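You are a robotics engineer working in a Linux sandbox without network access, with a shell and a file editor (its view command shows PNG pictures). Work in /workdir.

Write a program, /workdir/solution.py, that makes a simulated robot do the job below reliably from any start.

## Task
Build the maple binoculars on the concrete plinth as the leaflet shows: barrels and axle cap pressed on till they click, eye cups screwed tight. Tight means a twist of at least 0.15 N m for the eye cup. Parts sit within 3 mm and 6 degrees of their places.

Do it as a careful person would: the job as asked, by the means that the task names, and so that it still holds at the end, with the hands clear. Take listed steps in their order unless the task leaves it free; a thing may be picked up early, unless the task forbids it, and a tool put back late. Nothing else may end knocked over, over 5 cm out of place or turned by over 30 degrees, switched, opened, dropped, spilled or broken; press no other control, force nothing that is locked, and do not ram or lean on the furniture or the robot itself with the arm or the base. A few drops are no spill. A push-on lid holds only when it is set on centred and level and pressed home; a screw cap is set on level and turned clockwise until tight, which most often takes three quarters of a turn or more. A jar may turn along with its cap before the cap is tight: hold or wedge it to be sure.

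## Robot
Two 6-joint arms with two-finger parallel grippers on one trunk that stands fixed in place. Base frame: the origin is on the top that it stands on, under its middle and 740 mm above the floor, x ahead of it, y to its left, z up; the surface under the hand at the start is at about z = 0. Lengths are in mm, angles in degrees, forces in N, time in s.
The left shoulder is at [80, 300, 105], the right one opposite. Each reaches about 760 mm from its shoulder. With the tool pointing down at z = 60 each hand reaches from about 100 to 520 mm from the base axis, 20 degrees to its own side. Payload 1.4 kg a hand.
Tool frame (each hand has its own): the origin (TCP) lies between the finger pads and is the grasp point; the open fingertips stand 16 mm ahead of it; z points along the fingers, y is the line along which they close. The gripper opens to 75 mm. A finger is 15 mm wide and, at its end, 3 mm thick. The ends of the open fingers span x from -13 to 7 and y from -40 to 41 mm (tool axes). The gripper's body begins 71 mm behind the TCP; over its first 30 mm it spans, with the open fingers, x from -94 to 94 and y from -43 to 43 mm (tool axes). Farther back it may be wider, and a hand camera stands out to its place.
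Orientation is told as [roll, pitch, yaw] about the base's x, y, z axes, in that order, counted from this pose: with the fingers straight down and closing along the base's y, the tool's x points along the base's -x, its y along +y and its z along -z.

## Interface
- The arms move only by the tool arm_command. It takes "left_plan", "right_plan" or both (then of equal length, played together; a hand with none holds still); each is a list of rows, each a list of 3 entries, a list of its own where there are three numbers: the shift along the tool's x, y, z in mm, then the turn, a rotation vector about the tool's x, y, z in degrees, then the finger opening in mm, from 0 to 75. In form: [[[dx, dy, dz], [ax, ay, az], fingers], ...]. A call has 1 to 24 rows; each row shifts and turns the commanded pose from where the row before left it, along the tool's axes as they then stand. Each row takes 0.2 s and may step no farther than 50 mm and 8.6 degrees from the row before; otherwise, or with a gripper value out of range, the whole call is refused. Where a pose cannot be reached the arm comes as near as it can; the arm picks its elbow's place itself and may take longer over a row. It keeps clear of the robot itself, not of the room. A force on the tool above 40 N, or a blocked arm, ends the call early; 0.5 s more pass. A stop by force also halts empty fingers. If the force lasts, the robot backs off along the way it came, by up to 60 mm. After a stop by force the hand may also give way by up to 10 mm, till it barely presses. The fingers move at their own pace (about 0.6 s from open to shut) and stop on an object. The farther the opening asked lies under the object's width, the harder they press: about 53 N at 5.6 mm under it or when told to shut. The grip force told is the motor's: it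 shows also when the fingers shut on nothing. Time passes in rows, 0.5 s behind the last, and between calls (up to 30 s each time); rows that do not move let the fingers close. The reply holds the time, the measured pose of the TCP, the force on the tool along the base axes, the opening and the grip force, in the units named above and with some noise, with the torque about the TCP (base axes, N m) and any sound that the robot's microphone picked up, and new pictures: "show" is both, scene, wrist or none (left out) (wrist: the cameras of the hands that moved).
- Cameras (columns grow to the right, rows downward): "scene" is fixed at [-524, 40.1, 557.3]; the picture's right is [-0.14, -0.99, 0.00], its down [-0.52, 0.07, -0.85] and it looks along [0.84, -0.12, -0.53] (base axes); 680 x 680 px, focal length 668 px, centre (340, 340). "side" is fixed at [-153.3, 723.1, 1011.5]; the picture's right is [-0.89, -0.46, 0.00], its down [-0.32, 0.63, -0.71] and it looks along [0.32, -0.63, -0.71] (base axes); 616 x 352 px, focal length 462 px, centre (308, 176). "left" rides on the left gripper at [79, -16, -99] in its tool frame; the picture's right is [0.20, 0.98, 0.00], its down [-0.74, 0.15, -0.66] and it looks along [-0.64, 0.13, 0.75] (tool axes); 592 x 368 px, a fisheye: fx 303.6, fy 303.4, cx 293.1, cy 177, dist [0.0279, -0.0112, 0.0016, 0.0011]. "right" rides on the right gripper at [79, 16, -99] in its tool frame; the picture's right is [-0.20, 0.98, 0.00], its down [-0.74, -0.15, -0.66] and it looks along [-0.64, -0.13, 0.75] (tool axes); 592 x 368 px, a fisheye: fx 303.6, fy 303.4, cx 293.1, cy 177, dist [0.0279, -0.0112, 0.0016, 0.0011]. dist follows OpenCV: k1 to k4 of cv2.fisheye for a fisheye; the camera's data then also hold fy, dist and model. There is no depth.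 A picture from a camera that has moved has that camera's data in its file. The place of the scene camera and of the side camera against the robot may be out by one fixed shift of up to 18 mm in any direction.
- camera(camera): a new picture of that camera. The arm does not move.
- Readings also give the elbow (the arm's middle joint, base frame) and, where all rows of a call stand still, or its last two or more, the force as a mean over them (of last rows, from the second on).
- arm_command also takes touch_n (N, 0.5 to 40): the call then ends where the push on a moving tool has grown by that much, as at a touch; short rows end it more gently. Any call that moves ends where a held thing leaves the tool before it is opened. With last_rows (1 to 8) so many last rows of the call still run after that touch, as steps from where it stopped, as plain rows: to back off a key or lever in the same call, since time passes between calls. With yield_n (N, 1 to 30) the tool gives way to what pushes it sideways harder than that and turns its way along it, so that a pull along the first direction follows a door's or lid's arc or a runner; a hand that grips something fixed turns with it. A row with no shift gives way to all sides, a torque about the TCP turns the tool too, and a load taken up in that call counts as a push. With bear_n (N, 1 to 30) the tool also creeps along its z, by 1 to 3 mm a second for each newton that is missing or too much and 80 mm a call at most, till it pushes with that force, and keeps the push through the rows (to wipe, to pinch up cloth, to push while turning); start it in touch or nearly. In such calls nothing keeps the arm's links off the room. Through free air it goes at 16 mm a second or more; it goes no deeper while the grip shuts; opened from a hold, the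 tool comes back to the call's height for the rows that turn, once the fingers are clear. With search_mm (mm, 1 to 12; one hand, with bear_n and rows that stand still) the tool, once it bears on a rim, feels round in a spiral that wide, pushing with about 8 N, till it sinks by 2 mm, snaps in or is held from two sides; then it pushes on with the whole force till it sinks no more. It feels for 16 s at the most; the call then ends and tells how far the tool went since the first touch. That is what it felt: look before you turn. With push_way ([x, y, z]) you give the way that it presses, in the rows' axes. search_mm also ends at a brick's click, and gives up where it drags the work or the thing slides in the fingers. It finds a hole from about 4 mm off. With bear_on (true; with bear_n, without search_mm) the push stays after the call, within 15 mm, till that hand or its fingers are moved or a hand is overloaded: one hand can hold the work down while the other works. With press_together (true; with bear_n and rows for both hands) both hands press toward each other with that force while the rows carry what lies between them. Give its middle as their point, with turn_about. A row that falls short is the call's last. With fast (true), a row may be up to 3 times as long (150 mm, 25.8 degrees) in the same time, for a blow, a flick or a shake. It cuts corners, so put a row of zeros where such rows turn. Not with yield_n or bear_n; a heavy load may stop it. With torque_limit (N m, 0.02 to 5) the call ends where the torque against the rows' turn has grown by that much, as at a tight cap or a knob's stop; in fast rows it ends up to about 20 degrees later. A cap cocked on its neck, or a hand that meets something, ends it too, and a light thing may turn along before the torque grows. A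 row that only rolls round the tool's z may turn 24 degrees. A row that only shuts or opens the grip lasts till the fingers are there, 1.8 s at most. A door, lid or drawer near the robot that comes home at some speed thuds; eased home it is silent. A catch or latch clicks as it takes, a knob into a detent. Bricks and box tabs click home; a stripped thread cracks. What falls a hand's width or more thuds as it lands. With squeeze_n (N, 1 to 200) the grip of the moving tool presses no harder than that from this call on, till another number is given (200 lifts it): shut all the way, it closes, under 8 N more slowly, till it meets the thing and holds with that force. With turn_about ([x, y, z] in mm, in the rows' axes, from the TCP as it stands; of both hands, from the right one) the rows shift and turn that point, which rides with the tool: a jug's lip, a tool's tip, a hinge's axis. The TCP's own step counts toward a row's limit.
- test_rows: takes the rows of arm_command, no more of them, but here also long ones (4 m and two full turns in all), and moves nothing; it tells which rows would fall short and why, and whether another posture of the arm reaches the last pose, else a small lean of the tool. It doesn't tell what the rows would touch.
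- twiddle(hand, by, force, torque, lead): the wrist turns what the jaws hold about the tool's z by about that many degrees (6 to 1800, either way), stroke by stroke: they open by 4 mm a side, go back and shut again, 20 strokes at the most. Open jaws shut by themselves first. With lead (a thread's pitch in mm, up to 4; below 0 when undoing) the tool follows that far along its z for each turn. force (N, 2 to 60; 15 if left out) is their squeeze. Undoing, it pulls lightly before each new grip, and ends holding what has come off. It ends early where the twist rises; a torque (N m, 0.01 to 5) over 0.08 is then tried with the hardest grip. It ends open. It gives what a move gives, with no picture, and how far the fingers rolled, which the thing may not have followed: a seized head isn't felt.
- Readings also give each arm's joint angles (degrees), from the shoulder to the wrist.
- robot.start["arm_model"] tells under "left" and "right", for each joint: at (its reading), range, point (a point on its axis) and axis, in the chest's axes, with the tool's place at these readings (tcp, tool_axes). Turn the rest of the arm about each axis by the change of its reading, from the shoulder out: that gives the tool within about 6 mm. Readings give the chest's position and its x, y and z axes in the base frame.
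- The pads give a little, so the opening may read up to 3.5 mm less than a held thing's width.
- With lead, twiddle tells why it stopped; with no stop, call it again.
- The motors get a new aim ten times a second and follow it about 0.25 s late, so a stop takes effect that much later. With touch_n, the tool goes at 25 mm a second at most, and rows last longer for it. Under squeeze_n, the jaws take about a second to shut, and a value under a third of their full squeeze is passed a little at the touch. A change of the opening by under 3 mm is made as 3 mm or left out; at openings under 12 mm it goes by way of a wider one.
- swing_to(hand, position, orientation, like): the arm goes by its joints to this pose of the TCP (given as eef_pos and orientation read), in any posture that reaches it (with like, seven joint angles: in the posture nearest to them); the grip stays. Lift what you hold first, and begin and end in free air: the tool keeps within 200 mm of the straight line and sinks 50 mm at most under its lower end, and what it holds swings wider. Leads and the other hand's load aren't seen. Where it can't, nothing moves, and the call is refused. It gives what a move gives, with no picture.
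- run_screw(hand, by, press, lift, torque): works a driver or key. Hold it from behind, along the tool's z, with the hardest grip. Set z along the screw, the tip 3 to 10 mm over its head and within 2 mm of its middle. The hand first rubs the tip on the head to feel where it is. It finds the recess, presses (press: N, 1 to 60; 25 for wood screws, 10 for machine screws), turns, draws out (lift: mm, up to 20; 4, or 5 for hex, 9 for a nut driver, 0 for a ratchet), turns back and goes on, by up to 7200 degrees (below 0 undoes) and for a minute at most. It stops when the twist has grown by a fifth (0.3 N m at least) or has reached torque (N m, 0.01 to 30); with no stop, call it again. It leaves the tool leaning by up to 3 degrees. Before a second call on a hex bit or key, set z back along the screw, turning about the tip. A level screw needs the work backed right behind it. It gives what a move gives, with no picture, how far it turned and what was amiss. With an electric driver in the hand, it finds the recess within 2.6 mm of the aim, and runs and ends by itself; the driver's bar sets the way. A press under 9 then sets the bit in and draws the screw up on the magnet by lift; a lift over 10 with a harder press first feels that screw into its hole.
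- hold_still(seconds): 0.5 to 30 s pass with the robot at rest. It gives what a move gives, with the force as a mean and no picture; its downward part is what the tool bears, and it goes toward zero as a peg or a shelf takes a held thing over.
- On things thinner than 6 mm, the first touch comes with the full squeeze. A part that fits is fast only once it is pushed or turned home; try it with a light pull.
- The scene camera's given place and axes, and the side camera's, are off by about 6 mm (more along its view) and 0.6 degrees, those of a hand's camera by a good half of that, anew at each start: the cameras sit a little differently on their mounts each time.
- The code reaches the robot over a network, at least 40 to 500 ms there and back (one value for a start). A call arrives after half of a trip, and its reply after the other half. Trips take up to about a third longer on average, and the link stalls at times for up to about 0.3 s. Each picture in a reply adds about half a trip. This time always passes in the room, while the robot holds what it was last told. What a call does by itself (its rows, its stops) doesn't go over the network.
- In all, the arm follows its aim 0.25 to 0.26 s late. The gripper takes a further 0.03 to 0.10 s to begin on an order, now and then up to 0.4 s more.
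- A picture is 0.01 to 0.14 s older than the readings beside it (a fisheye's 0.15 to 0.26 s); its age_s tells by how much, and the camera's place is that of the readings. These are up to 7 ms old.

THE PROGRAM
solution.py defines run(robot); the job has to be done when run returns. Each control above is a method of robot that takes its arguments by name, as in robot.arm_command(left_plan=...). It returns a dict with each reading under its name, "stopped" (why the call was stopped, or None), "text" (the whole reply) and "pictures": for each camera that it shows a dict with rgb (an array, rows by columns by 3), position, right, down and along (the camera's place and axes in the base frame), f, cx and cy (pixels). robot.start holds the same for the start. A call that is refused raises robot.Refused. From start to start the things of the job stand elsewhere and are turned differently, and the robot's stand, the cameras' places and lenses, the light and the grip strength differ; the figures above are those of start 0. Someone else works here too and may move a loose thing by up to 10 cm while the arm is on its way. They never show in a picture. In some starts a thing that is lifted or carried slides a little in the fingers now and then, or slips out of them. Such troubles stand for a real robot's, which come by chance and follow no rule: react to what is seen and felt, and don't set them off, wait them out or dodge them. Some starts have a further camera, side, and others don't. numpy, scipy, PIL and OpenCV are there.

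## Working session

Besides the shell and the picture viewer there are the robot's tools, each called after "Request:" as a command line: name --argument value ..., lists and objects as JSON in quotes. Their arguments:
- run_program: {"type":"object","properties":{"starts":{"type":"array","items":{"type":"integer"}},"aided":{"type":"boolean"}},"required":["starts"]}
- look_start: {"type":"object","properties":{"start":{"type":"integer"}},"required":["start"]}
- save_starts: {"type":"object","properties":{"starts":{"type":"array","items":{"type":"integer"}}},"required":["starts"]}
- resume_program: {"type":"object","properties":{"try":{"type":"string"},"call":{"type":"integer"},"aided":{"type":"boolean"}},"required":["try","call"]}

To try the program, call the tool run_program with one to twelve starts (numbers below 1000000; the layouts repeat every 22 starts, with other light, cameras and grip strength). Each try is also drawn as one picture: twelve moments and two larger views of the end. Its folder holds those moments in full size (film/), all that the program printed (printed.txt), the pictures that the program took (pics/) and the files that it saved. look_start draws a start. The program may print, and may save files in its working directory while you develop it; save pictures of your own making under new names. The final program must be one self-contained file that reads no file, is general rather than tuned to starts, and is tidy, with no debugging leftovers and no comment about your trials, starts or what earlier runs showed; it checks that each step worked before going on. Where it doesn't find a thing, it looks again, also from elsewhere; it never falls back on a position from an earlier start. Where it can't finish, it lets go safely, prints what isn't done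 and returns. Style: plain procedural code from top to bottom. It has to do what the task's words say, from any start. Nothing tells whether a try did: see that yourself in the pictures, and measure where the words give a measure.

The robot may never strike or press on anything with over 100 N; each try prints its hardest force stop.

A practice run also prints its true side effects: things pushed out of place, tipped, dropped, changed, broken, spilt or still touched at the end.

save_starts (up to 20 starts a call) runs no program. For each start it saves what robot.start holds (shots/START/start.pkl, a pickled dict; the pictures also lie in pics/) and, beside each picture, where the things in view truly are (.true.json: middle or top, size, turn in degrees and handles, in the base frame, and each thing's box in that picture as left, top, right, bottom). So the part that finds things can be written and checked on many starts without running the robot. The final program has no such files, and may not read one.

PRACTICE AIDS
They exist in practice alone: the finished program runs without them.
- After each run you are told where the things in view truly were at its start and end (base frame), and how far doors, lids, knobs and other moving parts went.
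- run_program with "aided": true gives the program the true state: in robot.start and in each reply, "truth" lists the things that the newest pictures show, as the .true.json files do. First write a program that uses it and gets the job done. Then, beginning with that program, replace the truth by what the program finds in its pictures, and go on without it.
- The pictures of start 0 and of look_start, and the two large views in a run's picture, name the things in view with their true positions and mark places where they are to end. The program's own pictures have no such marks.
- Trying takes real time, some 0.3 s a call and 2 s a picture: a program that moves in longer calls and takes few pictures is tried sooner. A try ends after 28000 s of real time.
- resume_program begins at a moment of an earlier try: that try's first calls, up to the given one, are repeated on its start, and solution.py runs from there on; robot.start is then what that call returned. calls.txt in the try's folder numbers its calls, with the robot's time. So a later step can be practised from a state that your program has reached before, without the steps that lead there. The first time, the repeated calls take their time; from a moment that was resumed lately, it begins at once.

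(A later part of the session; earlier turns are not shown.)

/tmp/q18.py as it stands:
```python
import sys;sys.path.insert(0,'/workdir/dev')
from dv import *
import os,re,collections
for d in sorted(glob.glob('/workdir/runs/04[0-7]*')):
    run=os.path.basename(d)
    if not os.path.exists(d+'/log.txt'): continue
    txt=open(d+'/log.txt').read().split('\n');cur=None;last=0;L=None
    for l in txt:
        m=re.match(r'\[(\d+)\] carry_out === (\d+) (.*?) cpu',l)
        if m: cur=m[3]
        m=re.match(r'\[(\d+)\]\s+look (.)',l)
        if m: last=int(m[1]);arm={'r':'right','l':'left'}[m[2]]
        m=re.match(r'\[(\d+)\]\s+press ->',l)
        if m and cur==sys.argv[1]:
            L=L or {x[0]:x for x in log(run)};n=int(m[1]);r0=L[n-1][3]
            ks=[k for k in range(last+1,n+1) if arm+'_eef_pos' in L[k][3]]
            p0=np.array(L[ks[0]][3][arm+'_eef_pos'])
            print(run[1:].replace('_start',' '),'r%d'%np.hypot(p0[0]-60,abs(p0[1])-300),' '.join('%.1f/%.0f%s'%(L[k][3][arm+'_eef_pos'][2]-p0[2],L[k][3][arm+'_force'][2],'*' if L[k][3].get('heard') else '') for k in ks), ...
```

```bash
cd /workdir; cat src/4_find.py; sed -n 120,175p dev/hooks.py; python3 /tmp/q18.py "axle cap" | cut -c1-150 | tail -32
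```

```text
# ---------------------------------------------------------------- finding parts

def named(name):
    return [part for part in job.parts if part.name == name]


def lacking():
    return [name for name in SHAPES if len(named(name)) < (2 if name in PAIRED else 1)]


def add_part(name, pose):
    number = min(set(range(MOST_PARTS)) - {part.number for part in job.parts})
    part = Record(name=name, form=SHAPES[name], pose=pose, number=number, holder=None, built=False,
                  slot=slice(2 * ERRORS + 6 * number, 2 * ERRORS + 6 * number + 6))
    job.parts.append(part)
    level = 0.15 if slant(pose) < 1 else 1.0
    reset_doubt(part, [40, 40, level, level, level, 10])
    return part


def known(part):
    return any(other is part for other in job.parts)


def forget(part):
    if known(part):
        job.parts[:] = [other for other in job.parts if other is not part]
        set_doubt(part.slot, np.zeros(6))


def lose(part, place):
    """Forgets a part that has got away near a place, and may have fallen over."""
    job.dropped.add(part.name)
    job.last_place = place
    forget(part)


def rests(name):
    """The poses in which a part is looked for, each with the period of its turn about the vertical."""
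    form = SHAPES[name]
    fallen = form.fallen if name == "barrel" or name in job.dropped else []
    return [(np.eye(4), form.period)] + [(rest, form.period if on_head(rest) else 360) for rest in fallen]


def guesses(view, blob, name, blind):
    """For each way that a kind of part may rest, the poses that cover a patch of colour best, with their overlaps."""
    form = SHAPES[name]
    rows, columns = np.nonzero(blob)
    centre, to_camera, best = np.array([columns.mean(), rows.mean()]), inv(view.pose), []
    for rest, period in rests(name):
        middle = apply(rest, np.vstack(form.body)).mean(0)
        aim, found = on_level(view, centre, middle[2]), []
        if norm(aim - view.pose[:3, 3]) > 30 * form.size:
            continue
        for yaw in range(0, max(period, 1), 12):
            pose = shift(*aim[:2]) @ turn(2, yaw) @ shift(*-middle[:2]) @ rest
            mask = silhouette(view, form.body, to_camera @ pose)
            moments = cv2.moments(mask & ~blind, True)
            if not 0.5 < moments["m00"] / len(rows) < 2:
                continue
            pose[:3, 3] += aim - on_level(view, np.array([moments["m10"], moments["m01"]]) / moments["m00"], middle[2])
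            mask = silhouette(view, form.body, to_camera @ pose)
            whole, mask = cv2.countNonZero(mask), mask & ~blind
            if cv2.countNonZero(mask) > 0.6 * whole:
                found.append((cv2.countNonZero(mask & blob) / cv2.countNonZero(mask | blob), name, pose))
        found.sort(key=lambda guess: -guess[0])
        best += found[:3] + [guess for guess in found[3:] if form.size < 15 and guess[0] > found[0][0] - 0.12]
    return best


def band_round(mask):
    return cv2.dilate(mask, np.ones((13, 13))) > cv2.dilate(mask, np.ones((7, 7)))


def table_round(view, mask, blind):
    """The share of bare table in a band round a mask."""
    around = band_round(mask) & (blind == 0)
    return np.mean(view.colours[around] == COLOUR_INDEX["table"]) if around.any() else 0


WARM = ("maple", "walnut", "red")


def warm_colour(view, blob):
    """Tells the warm colours apart by a whole patch, since glare makes single pixels look alike."""
    table = view.tone[band_round(blob) & (view.colours == COLOUR_INDEX["table"])]
    light = np.log(view.tone[blob > 0] / np.median(table, 0))
    red, green = np.percentile([light[:, 0] - light[:, 1], light[:, 1]], 75, axis=1)
    return "red" if red > 0.78 else "walnut" if red - 0.3 * green > 0.43 else "maple"


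def identify(view, patch, blind, wanted):
    """The wanted part that a patch of colour plainly shows, with its pose and fit; or None."""
    kinds = [name for name, form in SHAPES.items() if form.colour == patch.colour]
    if patch.area < 60 or not set(kinds) & set(wanted):
        return None
    found = [guess for name in kinds for guess in guesses(view, patch.blob, name, blind) if guess[0] > 0.6]
    if not any(name in wanted for _, name, _ in found):
        return None
    scored = []
    for overlap, name, pose in found:
        part = add_part(name, pose)
        fit = try_part(view, part, farthest=3)
        forget(part)
        if fit and fit.share > 0.55:
            scored.append(Record(score=overlap + fit.share, name=name, pose=pose, fit=fit))
    best = max(scored, key=lambda entry: entry.score - 0.1 * lies(entry.pose), default=None)
    if not best or best.score < max([1.35] + [entry.score + 0.12 for entry in scored if entry.name != best.name]):
        return None
    if lies(best.pose):  # its pin may seem to be hidden behind it, but the pose that shows the pin has more edges
        rivals = [entry for entry in scored if lies(entry.pose) and entry.score > best.score - 0.12]
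        best = max(rivals, key=lambda entry: entry.fit.length)
    on_table = table_round(view, silhouette(view, SHAPES[best.name].body, best.fit.pose), blind) > 0.55
    last = job.surveyed and set(kinds) & set(lacking()) == {best.name} and patch.whole > 0.7
    plain = patch.whole > 0.93 or len(kinds) == 1 or best.fit.share > 0.8 and (best.fit.length > 150 or last)
    return best if on_table and plain and best.name in wanted else None


def patches(view, wanted):
    """The patches of colour that stand alone on the table and may be wanted parts, and where nothing can be told."""
    blind = view.hand.copy()
    for thing in job.parts + job.leaflet + job.planned:
        if in_picture(view, thing):
            blind |= cv2.dilate(silhouette(view, thing.form.hulls, seen_pose(view, thing)), np.ones((5, 5)))
    beside_blind, found = cv2.dilate(blind, np.ones((3, 3))), []
    for colours in sorted({WARM if SHAPES[name].colour in WARM else (SHAPES[name].colour,) for name in wanted}):
        mask = np.isin(view.colours, [COLOUR_INDEX[colour] for colour in colours]).astype(np.uint8) & ~blind
        mask = cv2.morphologyEx(mask, cv2.MORPH_OPEN, np.ones((3, 3)))
        for contour in cv2.findContours(mask, cv2.RETR_EXTERNAL, cv2.CHAIN_APPROX_NONE)[0]:
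            rim, blob = contour[:, 0], cv2.drawContours(np.zeros_like(blind), [contour], 0, 1, -1)
            if within(view, rim, 1).mean() > 0.6 and table_round(view, blob, blind) > 0.4:
                found.append(Record(area=cv2.countNonZero(blob), blob=blob, pixel=rim.mean(0),
                                    colour=warm_colour(view, blob) if colours is WARM else colours[0],
                                    whole=np.mean(within(view, rim, 1) & (sample(beside_blind, rim) == 0))))
    return sorted(found, key=lambda patch: -patch.area), blind


def reconsider(view, part, share):
    """Forgets a part that fits badly if it is plainly gone, or if its patch plainly shows something else."""
    pose, doubt = seen_pose(view, part), job.doubt.copy()
    near = norm(pose[:3, 3]) < 20 * part.form.size
    gone = job.surveyed and near and part.number not in view.seen and colour_share(view, part, pose, "table") > 0.6
    forget(part)
    if gone:
        return
    mask = silhouette(view, part.form.body, pose)
    found, blind = patches(view, [part.name])
    patch = next((patch for patch in found if (mask & patch.blob).sum() > 0.2 * patch.area), None)
    guess = patch and identify(view, patch, blind, SHAPES)
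    if not guess or guess.fit.share < share + 0.15:
        job.parts.append(part)
        job.doubt = doubt
    elif guess.name in lacking():
        use_fit(view, add_part(guess.name, guess.pose), guess.fit)


def read_view(view):
    """Learns all that a hand's picture shows of the known parts, and adds the lacking ones that it shows."""
    for part, share in absorb(view):
        reconsider(view, part, share)
    if lacking():
        found, blind = patches(view, lacking())
        for patch in found:
            guess = identify(view, patch, blind, lacking())
            if guess:
                use_fit(view, add_part(guess.name, guess.pose), guess.fit)
    H.tz=[];f_cmd=g['command'];H.t0=0
    def command(arm,aims,*a,**k):
        if 'torque_limit' in k: H.tz=[]
        r=f_cmd(arm,aims,*a,**k);H.tz.append((P.n,r[arm.name+'_wrist_torque'][2]));return r
    g['command']=command;H.since=lambda arm:999
    wrap('find_on_guides',None,lambda r,arm,step,part:'%.2f %s'%(r,S.off_seat(part,step)));wrap('finish',lambda:'')
    wrap('search',lambda *a,**k:str(S.lacking()));wrap('set_aside',lambda a:'',None,True);wrap('survey',None,lambda r:(H.parts(),'')[1])
    H.budget=10;H.max_calls=2000
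    def print2(*a):
        say('PRINT',*a);builtins.print(P.n,*a)
        if sys.exc_info()[1] is not None and not isinstance(sys.exc_info()[1],S.Trouble): out(traceback.format_exc())
        if 'Trying again' in str(a[0]):
            H.budget-=1
            if H.budget==0: raise Budget('dev budget')
    g['print']=print2
    wrap('put_on',st,None,True)
    wrap('engage',st,lambda r,arm,*a,**k:rel(arm),True)
    wrap('line_up',None,lambda r,arm,step,spin,o:'PECK want %s got %s yaw %.2f %.2f'%(*[cam_axes(arm,S.seat(step)[0])@S.seat(step)[0][:2,:2]@x[:2] for x in(o,r)],o[3],r[3]))
    for n in('dip','slide_home','press'): wrap(n,None,lambda r,arm,*a,**k:rel(arm)+' %s'%(r or ''))
    f_settle=g['settle']
    def settle(arm,point,goal,weights,*a,**k):
        n=P.n;m0=S.gap(S.tool_pose(arm)@point,goal);r=f_settle(arm,point,goal,weights,*a,**k)
        say('settle %d steps'%(P.n-n),m0,'->',S.gap(S.tool_pose(arm)@point,goal),'%.1f'%r);return r
    g['settle']=settle
    f_inch=g['inch']
    def inch(arm,change,*a,**k):
        q=arm.read.copy();kk=arm.kick.copy();r=f_inch(arm,change,*a,**k)
        pickle.dump((P.n,H.tag,q,kk,change,arm.read-q,arm.lead.copy()),open('inch.pkl','ab'));return r
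    g['inch']=inch
    f_amend=g['amend']
    def amend(arm,now,goal,weights):
        q=arm.read.copy();f_amend(arm,now,goal,weights)
        if H.verbose>1: say('  amend',S.gap(now,goal),'%.1f'%S.norm(weights@S.gap(now,goal)),'dq',arm.read-q)
    g['amend']=amend;H.step=None
    def finish():
        builtins.print('calls',P.n,'looks',H.looks,'real %.0f cpu %.0f'%(time.time()-t0,time.process_time()),P.notes[:4])
    H.finish=finish
    return H
40 63 r347 0.0/0 -6.4/4 -9.8/13 -12.9/18 -17.4/20 -18.8/24 -6.7/4  al/ac [-4.42 -2.58] over-top -5.4 over-seat 2.7 tilt [4.34 0.72] yaw 0.0
40 63 r348 0.0/1 -7.9/4 -6.9/1  al/ac [-5.73 -1.29] over-top -5.3 over-seat 2.8 tilt [4.63 1.45] yaw 0.0
40 63 r347 0.0/2 -8.7/7 -10.7/12 -6.4/1  al/ac [-5.13 -1.03] over-top -5.8 over-seat 2.2 tilt [4.53 0.93] yaw 0.0
40 63 r351 0.0/2 -2.4/10 -4.1/15 -9.8/19 -12.0/22 -13.0/28 -0.2/3  al/ac [1.88 1.73] over-top 1.7 over-seat 9.7 tilt [2.23 0.07] yaw 0.0
40 63 r346 0.0/-2 -7.2/6 -8.6/14 -11.0/19 -16.2/21 -17.3/27 -5.1/6  al/ac [-4.61 -2.54] over-top -5.8 over-seat 2.2 tilt [4.96 0.97] yaw 0.0
40 63 r350 0.0/0 -2.1/8 -4.3/13 -8.4/19 -11.4/24 -13.0/27 -0.2/5  al/ac [ 1.8  -1.39] over-top 1.7 over-seat 9.6 tilt [2.89 1.57] yaw 0.0
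40 63 r348 0.0/-1 -8.1/6 -6.6/-2  al/ac [-5.1  -0.94] over-top -5.9 over-seat 2.1 tilt [5.89 1.48] yaw 0.0
40 63 r347 0.0/-2 -3.5/6 -5.6/11 -8.8/18 -10.8/22 -15.3/25 -5.2/3  al/ac [2.17 0.9 ] over-top -11.4 over-seat -3.4 tilt [ 0.56 -0.85] yaw 0.0
40 63 r350 0.0/-2 -7.8/8 -10.4/12* -6.9/0  al/ac [ 1.12 -0.92] over-top -8.9 over-seat -0.9 tilt [2.58 0.45] yaw 0.0
40 65 r326 0.0/0 -4.8/7 -7.0/13* -4.1/-0  al/ac [ 0.6  -0.11] over-top -8.7 over-seat -0.8 tilt [ 2.58 -0.23] yaw 0.0
43 66 r294 0.0/-1 -3.9/7* -2.5/-2  al/ac [1.39 0.13] over-top -8.1 over-seat 0.5 tilt [3.5  0.09] yaw 0.0
43 67 r329 0.0/-2 -4.1/9 -5.9/15* -4.1/-2  al/ac [ 0.05 -0.42] over-top -8.2 over-seat -0.0 tilt [ 2.76 -0.27] yaw 0.0
43 68 r205 0.0/-1 -2.8/7 -4.2/13* -3.3/-2  al/ac [0.7 0.5] over-top -8.1 over-seat -0.3 tilt [4.01 1.02] yaw 0.0
43 70 r326 0.0/-0 -3.3/6 -4.8/14* -3.0/-2  al/ac [-0.3   0.66] over-top -7.6 over-seat 0.4 tilt [2.97 0.4 ] yaw 0.0
43 71 r325 0.0/-1 -4.0/7 -6.0/14* -3.7/-1  al/ac [0.27 0.07] over-top -8.0 over-seat -0.5 tilt [2.83 0.84] yaw 0.0
43 72 r340 0.0/-2 -4.7/7 -6.6/18* -3.9/1  al/ac [ 0.31 -1.89] over-top -8.5 over-seat -0.7 tilt [ 2.49 -0.25] yaw 0.0
43 73 r350 0.0/0 -6.8/9* -6.6/-2  al/ac [-1.26 -0.27] over-top -8.3 over-seat -0.1 tilt [2.86 0.59] yaw 0.0
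43 74 r294 0.0/-1 -4.0/7 -6.5/13* -4.0/-0  al/ac [-0.28  0.49] over-top -8.5 over-seat -0.4 tilt [2.79 1.57] yaw 0.0
43 75 r296 0.0/-0 -4.6/9 -6.7/14* -4.9/-0  al/ac [ 0.94 -0.1 ] over-top -8.6 over-seat -0.1 tilt [3.4  0.15] yaw 0.0
43 76 r270 0.0/0 -3.3/9 -4.4/16* -3.3/-2  al/ac [1.31 0.03] over-top -8.7 over-seat -0.5 tilt [3.32 0.15] yaw 0.0
43 77 r311 0.0/0 -4.3/7 -7.3/13* -3.1/-0  al/ac [0.15 0.34] over-top -8.5 over-seat -0.1 tilt [ 3.42 -0.13] yaw 0.0
47 128 r289 0.0/-1 -4.0/8 -5.7/14* -4.1/-0  al/ac [-0.05 -1.36] over-top -8.6 over-seat -1.4 tilt [ 2.8 -0.4] yaw 0.0
47 129 r351 0.0/-2 -4.9/6* -2.5/-1  al/ac [ 0.39 -0.4 ] over-top -8.3 over-seat -1.2 tilt [ 2.39 -0.45] yaw 0.0
47 88 r291 0.0/0 -3.0/8 -4.8/15* -2.5/0  al/ac [1.12 0.42] over-top -7.9 over-seat 0.5 tilt [3.26 1.21] yaw 0.0
47 89 r327 0.0/0 -2.9/8 -4.5/14* -2.5/-1  al/ac [0.65 0.56] over-top -8.2 over-seat -0.3 tilt [2.97 0.71] yaw 0.0
47 91 r311 0.0/-1 -3.2/9 -4.5/15* -3.0/-2  al/ac [ 1.13 -0.11] over-top -7.9 over-seat 0.2 tilt [3.01 0.73] yaw 0.0
47 92 r326 0.0/-1 -3.3/11* -1.9/-2  al/ac [0.55 0.77] over-top -8.4 over-seat -0.3 tilt [2.83 0.71] yaw 0.0
47 93 r323 0.0/-2 -5.2/7 -7.1/13* -4.7/2  al/ac [ 0.69 -0.24] over-top -8.4 over-seat -0.8 tilt [3.13 0.11] yaw 0.0
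47 94 r339 0.0/-1 -2.9/8 -5.0/14* -2.4/1  al/ac [0.75 0.43] over-top -8.5 over-seat -1.2 tilt [2.7  0.77] yaw 0.0
47 95 r349 0.0/-1 -4.9/9 -6.1/18* -5.7/-2  al/ac [ 0.02 -1.11] over-top -8.6 over-seat -0.6 tilt [ 2.54 -0.8 ] yaw 0.0
47 96 r293 0.0/-1 0.1/-2 -7.9/0 -12.9/8 -15.6/14* -12.9/-2  al/ac [-0.59  0.51] over-top -8.7 over-seat -0.4 tilt [3.12 1.32] yaw 0.0
47 97 r297 0.0/0 -4.5/6 -6.0/15* -4.3/0  al/ac [ 1.67 -0.06] over-top -8.5 over-seat 0.1 tilt [3.02 0.07] yaw 0.0
```

```bash
cd /workdir; ls; cmp solution.py dev/final_B.py && echo same; wc -l src/*; df -h . | tail -1; ls runs | tail -15
```

```text
__pycache__
build.py
dev
kin0.py
mp.py
pics
runs
shots
solution.py
src
start0
t.py
tl.py
v
same
   253 src/1_base.py
   154 src/2_arm.py
   437 src/3_see.py
   168 src/4_find.py
   342 src/5_move.py
   265 src/6_survey.py
   288 src/7_hand.py
   574 src/8_build.py
   169 src/9_run.py
  2650 total
/dev/vda        252G   61G   21G  75% /
047_start95
047_start96
047_start97
048_start132
048_start133
048_start134
048_start135
048_start136
048_start137
048_start138
048_start139
048_start140
048_start141
048_start142
048_start143
```

```bash
cd /workdir; cat src/8_build*
```

```text
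# ---------------------------------------------------------------- the leaflet

def leaflet_steps(base):
    """The steps in their order. Sides count from the plinth's label: -1 is left, 1 is right.

    A part goes over or into its guides (a step, and x and z of the guide's top) till it lies on its bed.
    """
    steps = []

    def step(name, guides, bed, level, side=0):
        steps.append(Record(name=name, guides=guides, bed=bed, level=level, side=side, number=len(steps),
                            meant=None, part=None, done=False))
        return steps[-1]

    sides = (-1, 1)
    hoods = {side: step("lens hood", [(base, side * BARREL_X, 32)], base, 22) for side in sides}
    for side in sides:
        step("lens", [(hoods[side], 0, 33)], hoods[side], 25.7)
    pegs = {side: (step("barrel", [(hoods[side], 0, 33)], hoods[side], 25.7), 0, 75) for side in sides}
    bridge = step("bridge", [pegs[-1], pegs[1]], pegs[-1][0], 52)
    pins = {side: (step("prism housing", [pegs[side]], bridge, 10, side), 20, 78) for side in sides}
    yoke = step("yoke", [pins[-1], pins[1]], pins[-1][0], 32)
    focus = step("focus ring", [(bridge, 0, 74)], yoke, 11)
    dioptre = step("dioptre ring", [pins[1]], yoke, 11)
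    step("axle cap", [(bridge, 0, 74)], focus, 13)
    left = step("long eyepiece", [pins[-1]], yoke, 11)
    right = step("short eyepiece", [pins[1]], dioptre, 12)
    step("eye cup", [pins[-1]], left, 26)
    step("eye cup", [pins[1]], right, 14)
    return steps


def standing(step):
    return step.part.pose if step.part else seat(step)[0]


def seat(step):
    """Where a step's part belongs, as the parts under it now stand, and how far above that it meets its guides."""
    tops = np.array([apply(standing(guide), np.array([x, 0, z])) for guide, x, z in step.guides])
    bed = standing(step.bed)
    facing = heading(tops[1] - tops[0]) if len(tops) > 1 else heading(bed[:, 0]) + 180 * (step.side > 0)
    level = (bed @ [*apply(inv(bed), tops.mean(0))[:2], step.level, 1])[2]
    return shift(*tops.mean(0)[:2], level) @ turn(2, facing), tops[:, 2].max() - level


DROP = {"lens": 3}  # let go this far above the seat, as the fingers cannot follow
THREAD = {"eye cup": 3.7}  # rests this far above the seat till it is screwed down
PRESSED = ("barrel", "axle cap")
HOVER = 4.5
CHAMFERS = 1.2  # how far a part goes down over its guides' top before it has to fit
SWAY = [0.3, 0.3, 0.02, 0.05, 0.05, 0.1]  # how a guide may move from one picture to the next
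PLAY = 0.8  # between a part and its guide
ENTERED = 1.8  # a part that has gone this far below the top of its guides is on them
LEDGES = 14  # and so much farther down it has passed all that it can catch on


def grip_for(step, part, pose):
    """The best way to take a part from this pose straight to its seat, once the steps before are done; or None."""
    if lies(pose):
        return None
    before = [other for other in job.steps[:step.number] if not other.part]
    gone = [other for other in job.parts if not other.built and other.name in {s.name for s in before} - {step.name}]
    job.planned = [fixture(SHAPES[other.name], seat(other)[0]) for other in before]
    place, depth = seat(step)
    goals = shift(z=DROP.get(part.name, 0)) @ place @ spins(part.form, 20)
    ways = holds(part, pose, gone)
    for way in ways:
        way.cost += np.maximum(way.tilts - 30, 0) / 3  # the flatter the hand, the less its camera tells of rims
    grip = best_grip(part, ways, goals, depth + 3, gone)
    job.planned = []
    return grip


# ---------------------------------------------------------------- moving a part to where it can be taken

def spots(part, arms):
    """Free places on the table for a part, the handiest for these arms first."""
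    room = free_room(part) - part.form.size * 0.75
    radii = [norm(CELLS - arm.base[:3, 3], axis=1) for arm in job.arms.values()]
    mover = np.min([norm(CELLS - arm.base[:3, 3], axis=1) for arm in arms], 0)
    plinth = job.base.part
    builder = radii[np.argmin([norm(plinth.pose[:3, 3] - arm.base[:3, 3]) for arm in job.arms.values()])]
    cost = 150 / np.clip(room, 1, 60) + ((mover - 340) / 150) ** 2 + ((builder - 320) / 150) ** 2
    cost += 3 * np.exp(-distance_to(plinth.form.layers, apply(inv(plinth.pose), CELLS)) / 60)
    cost[(room < 15) | (CELLS[:, 0] < 20)] = np.inf
    while np.isfinite(cost.min()):
        spot = CELLS[cost.argmin()]
        cost[norm(CELLS - spot, axis=1) < 35] = np.inf
        yield spot


def set_downs(part, spot, pose):
    """The poses in which a part that is taken from a pose may be let go to stand on a spot. From lying, it may lean."""
    if lies(pose):
        leaning = [tipped(part.form, lean, heading(-pose[2])) for lean in (0, 14, 28)]
        return np.vstack([shift(*spot) @ turn(2, ALL_ROUND[::2]) @ rest for rest in leaning])
    return shift(*spot) @ turn(2, job.random.uniform(0, 360, 1) if part.form.period else ALL_ROUND)


def best_move(step, part):
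    """The grip that moves a part, standing it up if it lies, to where it is easily taken to its seat; or None."""
    def standing_on(spot):
        grip = best_grip(part, ways, set_downs(part, spot, part.pose), 10)
        return grip, grip and grip_for(step, part, at_rest(part.form, grip.goal))

    def lying_on(spot):
        lying = shift(*-part.pose[:2, 3]) @ part.pose
        if on_head(part.pose):  # tipped this far, it falls on its side
            lying = np.vstack([tipped(part.form, angle, 0) @ spins(part.form, 15) for angle in (94, 106)])
        grip = best_grip(part, ways, shift(*spot) @ turn(2, job.random.uniform(0, 360, 1)) @ lying, 10)
        rest = at_rest(part.form, grip.goal) if grip else None
        return grip, grip and best_grip(part, holds(part, rest), set_downs(part, spot, rest), 10)

    ways, options = holds(part, part.pose), []
    if not ways:
        return None
    for attempt in [standing_on] * (not on_head(part.pose)) + [lying_on] * lies(part.pose):
        for spot in itertools.islice(spots(part, [way.arm for way in ways]), 24):
            grip, onward = attempt(spot)
            if onward:
                grip.cost, grip.onward_cost = grip.cost + onward.cost, onward.cost
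                options.append(grip)
            if len(options) == 4:
                break
        if options:
            break
    return cheapest(options)


def tracks(part, middle):
    """Shifts along the table that take a part into easier reach or freer room, each with its gain, the best first."""
    shifts = np.vstack([turn(2, ALL_ROUND)[:, :3, 0] * length for length in (35, 65)])
    places = middle + np.linspace(0, 1, 5)[:, None, None] * shifts
    cells = np.round((places - CELLS[0]) / CELL).astype(int)
    room = free_room(part).reshape(MAP_SHAPE)[cells[..., 0], cells[..., 1]] - 0.75 * part.form.size
    radius = np.min([norm(places - arm.base[:3, 3], axis=-1) for arm in job.arms.values()], 0)
    cost = np.maximum(np.abs(radius - 380) - 120, 0) / 2 - np.minimum(room, 40) / 4
    gains = cost[0] - cost[-1] - np.maximum(np.minimum(room[0], 5) - room.min(0), 0)
    return [(gains[i], shifts[i]) for i in np.argsort(-gains) if gains[i] > 4]


# How far behind a part's edge and how far below its top the fingertips may go to push it, and the cost of that.
HOOKS = np.array([(7, -1, 10), (11, 1, 6), (16, 3, 2), (16, 7, 0)])


def hook_behind(arm, part, edge, track):
    """The easiest pose of the shut fingers behind a point of a part's upper edge, to draw it along a track."""
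    hooks, tilts, rolls = grid(range(len(HOOKS)), (0, 20, 35, 48, 54, 58, 61), (-105, -90, 0, 90, 105)).T
    behind, below, cost = HOOKS[hooks.astype(int)].T
    tools = pointing(heading(edge - arm.base[:3, 3]), tilts) @ turn(2, rolls)
    behind = behind + 6 * np.abs(tools[:, :3, 0] @ unit(track))
    tools[:, :3, 3] = edge - np.outer(behind, unit(track)) - np.outer(below, UP)
    tools = tools @ shift(z=-6) @ inv(PINCH)
    cost = np.where(room_to(arm, part.form, inv(part.pose) @ tools, 0) > 0, cost + 27 + tilts / 15 + wariness(tools), np.inf)
    for share in (0, 0.5, 1):
        fine = np.isfinite(cost)
        cost[fine] += hand_cost(arm, shift(*share * track) @ tools[fine], 0, ignore=[part]) / 2
    return Record(part=part, arm=arm, tool=inv(part.pose) @ tools[cost.argmin()], track=track, cost=cost.min())


def best_push(part):
    """The best way to push a part to where it is easier to grip; or None."""
    body = apply(part.pose, np.vstack(part.form.body))
    middle = np.r_[body[:, :2].mean(0), min(body[:, 2].max(), 50)]
    sides, options = ConvexHull(body[:, :2]).equations, []
    for gain, track in tracks(part, middle):
        if options and cheapest(options).cost < 30 - gain:
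            break
        way = unit(track)
        facing = np.maximum(-sides[:, :2] @ way[:2], 0.01)
        for aside in (0, -0.3, 0.3) if part.form.period else (0,):
            point = middle + aside * part.form.size * np.cross(UP, way)
            depths = -(sides[:, :2] @ point[:2] + sides[:, 2]) / facing
            for arm in job.arms.values() if depths.min() > 0 and facing[depths.argmin()] > 0.75 else []:
                push = hook_behind(arm, part, point - depths.min() * way, track)
                push.cost += 10 * abs(aside) + 20 * (1 - facing[depths.argmin()]) - gain
                options += [push] if np.isfinite(push.cost) else []
    return cheapest(options)


def push_along(push):
    """Hooks the shut fingers behind a part and draws it along the table. It has to be looked for afterwards."""
    arm, part = push.arm, push.part
    job.tried.append(part.pose @ push.tool)

    def over(height):
        return shift(z=height) @ part.pose @ push.tool @ PINCH

    take_over(arm)
    arm.opening = 0.0
    travel(arm, way_to(arm, over(8))[0])
    sight(arm, part)
    free_move(arm, way_to(arm, over(8)))
    sight(arm, part)
    drive(arm, straight(arm, over(8)))
    settle(arm, PINCH, over(8), weighing(np.eye(4), [2, 2, 3, 3, 3, 4]), 3)
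    down = straight(arm, over(0), 2)
    along = glide(arm, down[-1], PINCH, shift(*push.track + 12 * unit(push.track)) @ over(0), 4)
    path = np.vstack([down, down[-1:], down[-1:], along])
    forces = np.clip(np.arange(len(path)) - len(down) + 1, 0, 2)
    command(arm, [aim + strain_for(arm, joints, force) for aim, joints, force in zip(leading(arm, path)[0], path, forces)])
    lose(part, part.pose[:3, 3] + push.track)
    leave(arm)


CRAMPED = 26  # a way to carry or push a part that costs more than this is likely to fail


def easing(step, part, ignore=None):
    """The best way to carry a part to a better place, else to push it, were a neighbour not there; or None."""
    parts = job.parts
    job.parts = [other for other in parts if other is not ignore]
    try:
        move = best_move(step, part)
        return move if move and move.cost < CRAMPED else cheapest([move, best_push(part)])
    finally:
        job.parts = parts


def move_nearer(step, part):
    """Moves a part that cannot be taken straight to its seat, or first a part that is in its way. Tells whether it could."""
    move = easing(step, part)
    for other in sorted(job.parts, key=lambda other: norm((other.pose - part.pose)[:3, 3]))[1:4]:
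        later = [later for later in job.steps if later.name == other.name and not later.part]
        if later and not other.built and (not move or move.part is part and move.cost > CRAMPED):
            freed = easing(step, part, other)
            if freed and (not move or freed.cost < move.cost - 8):
                move = best_move(later[0], other) or move
    if move and "track" in vars(move):
        push_along(move)
    elif move:
        pick(move)
        put_down(move.arm)
    return bool(move)


def set_aside(arm):
    """Puts the held part back on the table: standing on a handy spot, else where it was taken, else leaning or lying.

    While another thing is missing, only the place where it was taken is known to be free.
    """
    part = held_by(arm)
    way = Record(arm=arm, tools=inv(in_hand(part))[None], cost=np.zeros(1), width=part.width)
    places = list(itertools.islice(spots(part, [arm]), 24))
    choices = [shift(*spot) @ turn(2, ALL_ROUND) for spot in places]
    if norm(touch_down(part.form, part.taken_from) - part.taken_from) < 5:
        choices.insert(0 if lacking() else len(choices), part.taken_from[None])
    leaning = [np.array([tipped(part.form, lean, side) for side in ALL_ROUND[::2]]) for lean in (12, 25)]
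    for poses, spot in itertools.product(leaning + [rest @ spins(part.form, 30) for rest in part.form.fallen], places):
        choices.append(np.vstack([shift(*spot) @ turn(2, yaw) @ poses for yaw in ALL_ROUND[::2]]))
    for poses in choices:
        grip = best_grip(part, [way], poses, 10)
        if grip:
            part.planned = grip.goal @ grip.tool
            return put_down(arm)
    raise Trouble(f"there is no place to put the {part.name} down")


# ---------------------------------------------------------------- putting a part on

def best_spin(arm, step):
    """How to turn the held part about its axis so that the hand has the most room at the seat."""
    part = held_by(arm)
    (place, depth), options = seat(step), spins(part.form, 10)
    tools = shift(z=DROP.get(part.name, 0)) @ place @ options @ inv(in_hand(part))
    cost = hand_cost(arm, tools, part.width + 10, depth + 3)
    planned = np.array([norm(rotvec(tool @ inv(part.planned))) for tool in tools])
    return options[np.argmin(np.minimum(cost, 50) + planned / 30)]


def off_seat(part, step):
    """How a part stands against its seat: x, y and z in the seat's axes, and its turn about the vertical."""
    pose = inv(seat(step)[0]) @ world_pose(part)
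    return np.r_[pose[:3, 3], wrap(heading(pose[:, 0]), part.form.period) if part.form.period else 0]


def by_seat(step, spin, offset):
    """The pose that stands against the seat by such an offset."""
    return seat(step)[0] @ shift(*offset[:3]) @ turn(2, offset[3]) @ spin


def level_out(arm, goal):
    """Takes the held part to a pose, minding its slant more than its place."""
    part = held_by(arm)
    free_move(arm, straight(arm, goal))
    settle(arm, in_hand(part), goal, weighing(np.eye(4), [1.5, 1.5, 2, 0.7, 0.7, 1 if part.form.period else 6]))
    part.least_slant = slant(world_pose(part))


def check_plinth(view):
    """The bare plinth is a loose thing, too. It has to show plainly where it is thought to be."""
    plinth = job.base.part
    if plinth.number not in view.seen or view.seen[plinth.number].share < 0.7:
        lose(plinth, plinth.pose[:3, 3])
        raise Trouble("the plinth is not where it was")


def bring_over(arm, step):
    """Carries the held part to just above its guides. Gives its turn about its axis."""
    spin = best_spin(arm, step)

    def over(height):
        return by_seat(step, spin, [0, 0, seat(step)[1] + height, 0])

    travel(arm, way_to(arm, over(HOVER))[0])
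    check_hold(arm)
    free_move(arm, way_to(arm, over(HOVER)))
    view = check_hold(arm)
    if step.number == 0:
        check_plinth(view)
    level_out(arm, over(HOVER))
    return spin


def shoulder_sweep(arm, point):
    """How the shoulder shifts and turns the hand at this point for each mm that it raises it."""
    sweep = jacobian(chain(true_base(arm), posture(arm)), point)[:, 1]
    return sweep / sweep[2]


def dip(arm, distance):
    """Lowers the held part by the shoulder alone, which stirs no other joint."""
    start = posture(arm)
    rate = jacobian(chain(true_base(arm), start), world_pose(held_by(arm))[:3, 3])[2, 1]
    drive(arm, np.linspace(start, start - np.eye(6)[1] * distance / rate, 4)[1:])


def line_up(arm, step, spin, offset):
    """Holds the part so that a dip takes it through this offset. Gives the offset that it will truly pass."""
    part = held_by(arm)
    tolerances = [0.25, 0.25, 1.5, 3, 3, {0: 8, 180: 0.3, 360: 0.8}[part.form.period]]
    for attempt in range(9):
        for guide, _, _ in step.guides:
            add_doubt(guide.part, SWAY)
        check_hold(arm)
        entry = by_seat(step, spin, offset)
        sweep = shoulder_sweep(arm, entry[:3, 3])
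        weights = weighing(np.eye(4), tolerances) @ (np.eye(6) - np.outer(sweep * [1, 1, 0, 1, 1, 1], np.eye(6)[2]))
        goal = nudge(entry, sweep * (HOVER + CHAMFERS))
        miss = gap(world_pose(part), goal)
        if norm(weights @ miss) < 1.2 + 0.1 * attempt or attempt > 1 and norm(miss[:2]) > 5:
            break
        if slant(world_pose(part)) > part.least_slant + 3:
            level_out(arm, shift(z=3) @ goal)
        else:
            settle(arm, in_hand(part), goal, weights * 0.8, 2)
    now = off_seat(part, step)
    return now - (now[2] - offset[2]) * np.r_[sweep[:3] @ seat(step)[0][:3, :3], 0]


def strain_for(arm, joints, force):
    """How far the commands have to lead the joints for the hand to bear down with this force."""
    poses = chain(true_base(arm), joints)
    return -force * jacobian(poses, (poses[6] @ lead_point(arm))[:3, 3])[2] / DEG / 1000 / STIFFNESS


def press(arm, forces):
    """Presses the held part straight down with each force in turn, unless it slides off. Tells whether it has clicked."""
    joints, start, job.heard = posture(arm), world_pose(held_by(arm)), ""
    rest = rest_aim(arm, joints) + friction(arm, joints) * (JOINTS == 1)
    for low, high in zip((0,) + forces, forces):
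        command(arm, [rest + strain_for(arm, joints, force) for force in np.linspace(low, high, 5)[1:]])
        if job.heard or arm.aim is None or norm(gap(start, world_pose(held_by(arm)))[:2]) > 4:
            break
    relax(arm)
    return "snap" in job.heard or "click" in job.heard


def slide_home(arm, step, spin, offset):
    """Lowers the part down its guides. Tells whether it is on them at all.

    Where it stops short it is jiggled. Off a ledge, such as a pin's shoulder or the axle's top, it is lifted for that.
    """
    part, goal = held_by(arm), DROP.get(step.name, 0) + THREAD.get(step.name, 0)
    mouth, aim, stops = seat(step)[1] - ENTERED, np.array(offset), 0
    while stops < 9:
        height = off_seat(part, step)[2]
        aim[2] = max(goal - 2, height - (14 if height > mouth - LEDGES else 40))
        drive(arm, straight(arm, by_seat(step, spin, aim), 3))
        before, height = height, off_seat(part, step)[2]
        if height < min(goal + 1.3 + 0.35 * stops, mouth):
            return True
        if height < min(aim[2] + 3, before - 5):
            continue
        aim = offset + job.random.normal(size=4) * [1, 1, 0, 1.5] * (stops > 0)
        stops += 1
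        if height > goal + 6:
            aim[2] = height + 4
            drive(arm, straight(arm, by_seat(step, spin, aim), 2))
            check_hold(arm)
            settle(arm, in_hand(part), by_seat(step, spin, aim), weighing(np.eye(4), [0.5, 0.5, 1.5, 2, 2, 4]), 4)
    if off_seat(part, step)[2] < mouth - 2:
        raise Trouble(f"the {part.name} sticks on its way down")
    return False


def engage(arm, step, spin):
    """Tries the held part on its guides till it slides down them, or clicks home.

    A picture leaves the part's place in doubt, most of all along the line of sight. That doubt is kept as a cloud
    of possible errors, which each blocked try thins out by where and how high it was blocked.
    """
    part = held_by(arm)
    (place, depth), gripped = seat(step), part.pose
    sight_line = unit(place[:3, 3] + depth * UP - (tool_pose(arm) @ mount(arm))[:3, 3]) @ place[:3, :3]
    errors = job.random.normal(size=(2000, 4)) * [0.35, 0.35, 0.7, 0.3]
    errors[::3] *= [3.5, 3.5, 1.5, 2.5]
    errors += np.outer(job.random.standard_t(4, 2000), np.r_[sight_line, 0])
    belief = np.ones(len(errors))
    span = part.form.layers[0].x1 * (len(step.guides) > 1)

    def fits(offsets):
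        miss = offsets[..., None, :] + errors
        return 1 / (1 + (np.hypot(miss[..., 0], np.abs(miss[..., 1]) + span * DEG * np.abs(miss[..., 3])) / PLAY) ** 6)

    def height():
        return off_seat(part, step)[2] - depth

    for _ in range(12):
        options = -errors[job.random.choice(len(errors), 150, p=belief / belief.sum())] * [1, 1, 0, span > 0]
        wanted = options[np.argmax(fits(options) @ belief)] + [0, 0, depth - CHAMFERS, 0]
        offset = line_up(arm, step, spin, wanted)
        if step.name in PRESSED and norm(gap(gripped, part.pose)[:3]) > 2:
            raise Trouble(f"the {part.name} has slid in the fingers")
        if step.name in PRESSED and norm((offset - wanted)[:2]) > 1:
            continue
        dip(arm, max(height(), 0) + 5)
        blocked_at = height()
        if step.name in PRESSED:
            if press(arm, (10, 17, 23, 29, 35)):
                return
        else:
            if height() > -3:
                press(arm, (4,))
            if min(blocked_at, height()) < -ENTERED and slide_home(arm, step, spin, wanted):
                return
        belief *= (1.04 - fits(offset)) * (0.1 + np.exp(-0.5 * (blocked_at + errors[:, 2]) ** 2))
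        dip(arm, min(height(), 0) - HOVER - 1.5)
    raise Trouble(f"the {part.name} does not go on")


SETTLING = [0.7, 0.7, 1, 0.7, 0.7, 1.5]  # how a part may come to rest on its guides


def resting(step):
    return shift(z=THREAD.get(step.name, 0)) @ seat(step)[0]


def find_on_guides(arm, step, part):
    """Looks at what height a part has come to rest on its guides. Tells how plainly its edges and colour show there."""
    def fit_at(height):
        part.pose = shift(z=height) @ resting(step)
        reset_doubt(part, np.multiply(SETTLING, 1.5))
        return try_part(view, part) or Record(share=0)

    part.built = True
    view = look(arm)
    part.built = False
    fit = view.seen.get(part.number)
    if not fit or fit.share < 0.7:
        fit = fit_at(max(np.arange(0, seat(step)[1] + 3, 3), key=lambda height: fit_at(height).share - 0.2 * (height > 0)))
        if fit.share > 0.5:
            use_fit(view, part, fit)
    return min(fit.share, 4 * colour_share(view, part, seen_pose(view, part), part.form.colour))


def count_as_built(step, part):
    if off_seat(part, step)[2] > THREAD.get(step.name, 0) + 3 or slant(part.pose) > 5:
        raise Trouble(f"the {part.name} has stuck above its seat")
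    part.built, step.part = True, part


def put_on(arm, step):
    part = held_by(arm)
    engage(arm, step, bring_over(arm, step))
    let_go(arm, resting(step), SETTLING)
    leave(arm)
    if find_on_guides(arm, step, part) < 0.2:
        lose(part, part.pose[:3, 3])
        raise Trouble(f"the {part.name} has not stayed on")
    count_as_built(step, part)


# ---------------------------------------------------------------- screwing

STROKE_STEP = 5  # degrees for a row
TIGHT = 0.5  # N m as read, of which up to 0.2 is the joints' friction


def turning_poses(part, yaws, tilt):
    """Tool poses round an upright part's axis."""
    return shift(*part.pose[:3, 3]) @ site_tools(SITES[part.name][0], np.asarray(yaws), tilt)


def best_stroke(part):
    """The arm, tilt and yaws, in clockwise order, of the longest easy turn about a part's axis."""
    yaws, options = np.arange(540, -180, -STROKE_STEP), []
    for arm, tilt in itertools.product(job.arms.values(), range(10, 40, 5)):
        cost = hand_cost(arm, turning_poses(part, yaws[:len(yaws) // 2], tilt), SITES[part.name][0].width + 12, ignore=[part])
        for count in (7, 11, 15, 19):
            worst = np.lib.stride_tricks.sliding_window_view(np.tile(cost, 2), count).max(1)
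            first = worst.argmin()
            options.append(Record(arm=arm, tilt=tilt, yaws=yaws[first:first + count],
                                  cost=worst[first] + 100 / count + tilt / 5 + (arm is not job.working)))
    if not np.isfinite(cheapest(options).cost):
        raise Trouble(f"there is no room to turn the {part.name}")
    return cheapest(options)


def turn_through(arm, path):
    """Turns the gripped part, bearing down lightly, and row by row once it resists. Tells whether it is tight."""
    aims = [aim + strain_for(arm, joints, 4) for aim, joints in zip(leading(arm, path)[0], path)]
    command(arm, aims, torque_limit=0.15)
    twists = [0, 0]
    for aim in aims[norm(path - posture(arm), axis=1).argmin() + 1:] if arm.aim is None else []:
        twists.append(command(arm, [aim, aim])[arm.name + "_wrist_torque"][2])
        if arm.aim is None:
            set_fingers(arm, 45)
            raise Trouble(f"the {arm.name} arm was stopped as it turned")
        if twists[-1] > TIGHT or min(twists[-3:]) > 0.7 * TIGHT:
            return True
    return False


def untwist(arm, part):
    """Turns a tight part back a little. That takes no torque: what it sits on returns to the middle of its play."""
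    axis = shift(*part.pose[:3, 3])
    drive(arm, straight(arm, axis @ turn(2, 8) @ inv(axis) @ tool_pose(arm) @ PINCH))


def screw_tight(step):
    """Turns a step's part clockwise, stroke by stroke, till it is tight on its seat."""
    part = step.part
    stroke = best_stroke(part)
    arm, width = stroke.arm, SITES[part.name][0].width

    def postures():
        return solve(true_base(arm), turning_poses(part, stroke.yaws, stroke.tilt))

    def start():
        return turning_poses(part, stroke.yaws[0], stroke.tilt) @ PINCH

    take_over(arm)
    arm.opening = width + 12
    travel(arm, way_to(arm, start(), [part])[0])
    look(arm)
    free_move(arm, way_to(arm, start(), [part]))
    view = look(arm)
    if part.number not in view.seen and colour_share(view, part, seen_pose(view, part), part.form.colour) < 0.3:
        step.part = None
        lose(part, part.pose[:3, 3])
        raise Trouble(f"the {part.name} has fallen off")
    free_move(arm, straight(arm, start()))
    for _ in range(60):
        add_doubt(part, [0.3, 0.3, 0.4, 0.1, 0.1, 0])
        look(arm)
        settle(arm, PINCH, start(), weighing(turn(2, stroke.yaws[0]), [1, 0.7, 1.2, 1.5, 1.5, 4]))
        set_fingers(arm, 0)
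        gripped = width - 6 < arm.width < width + 2
        tight = gripped and turn_through(arm, postures()[1:])
        if tight:
            untwist(arm, part)
        set_fingers(arm, width + 12)
        if not gripped:
            raise Trouble(f"the grip on the {part.name} has failed")
        if tight:
            break
        free_move(arm, postures()[norm(postures() - posture(arm), axis=1).argmin()::-1])
    leave(arm)
    look(arm)
    if not tight or off_seat(part, step)[2] > 2:
        raise Trouble(f"the {part.name} is not tight on its seat")
```

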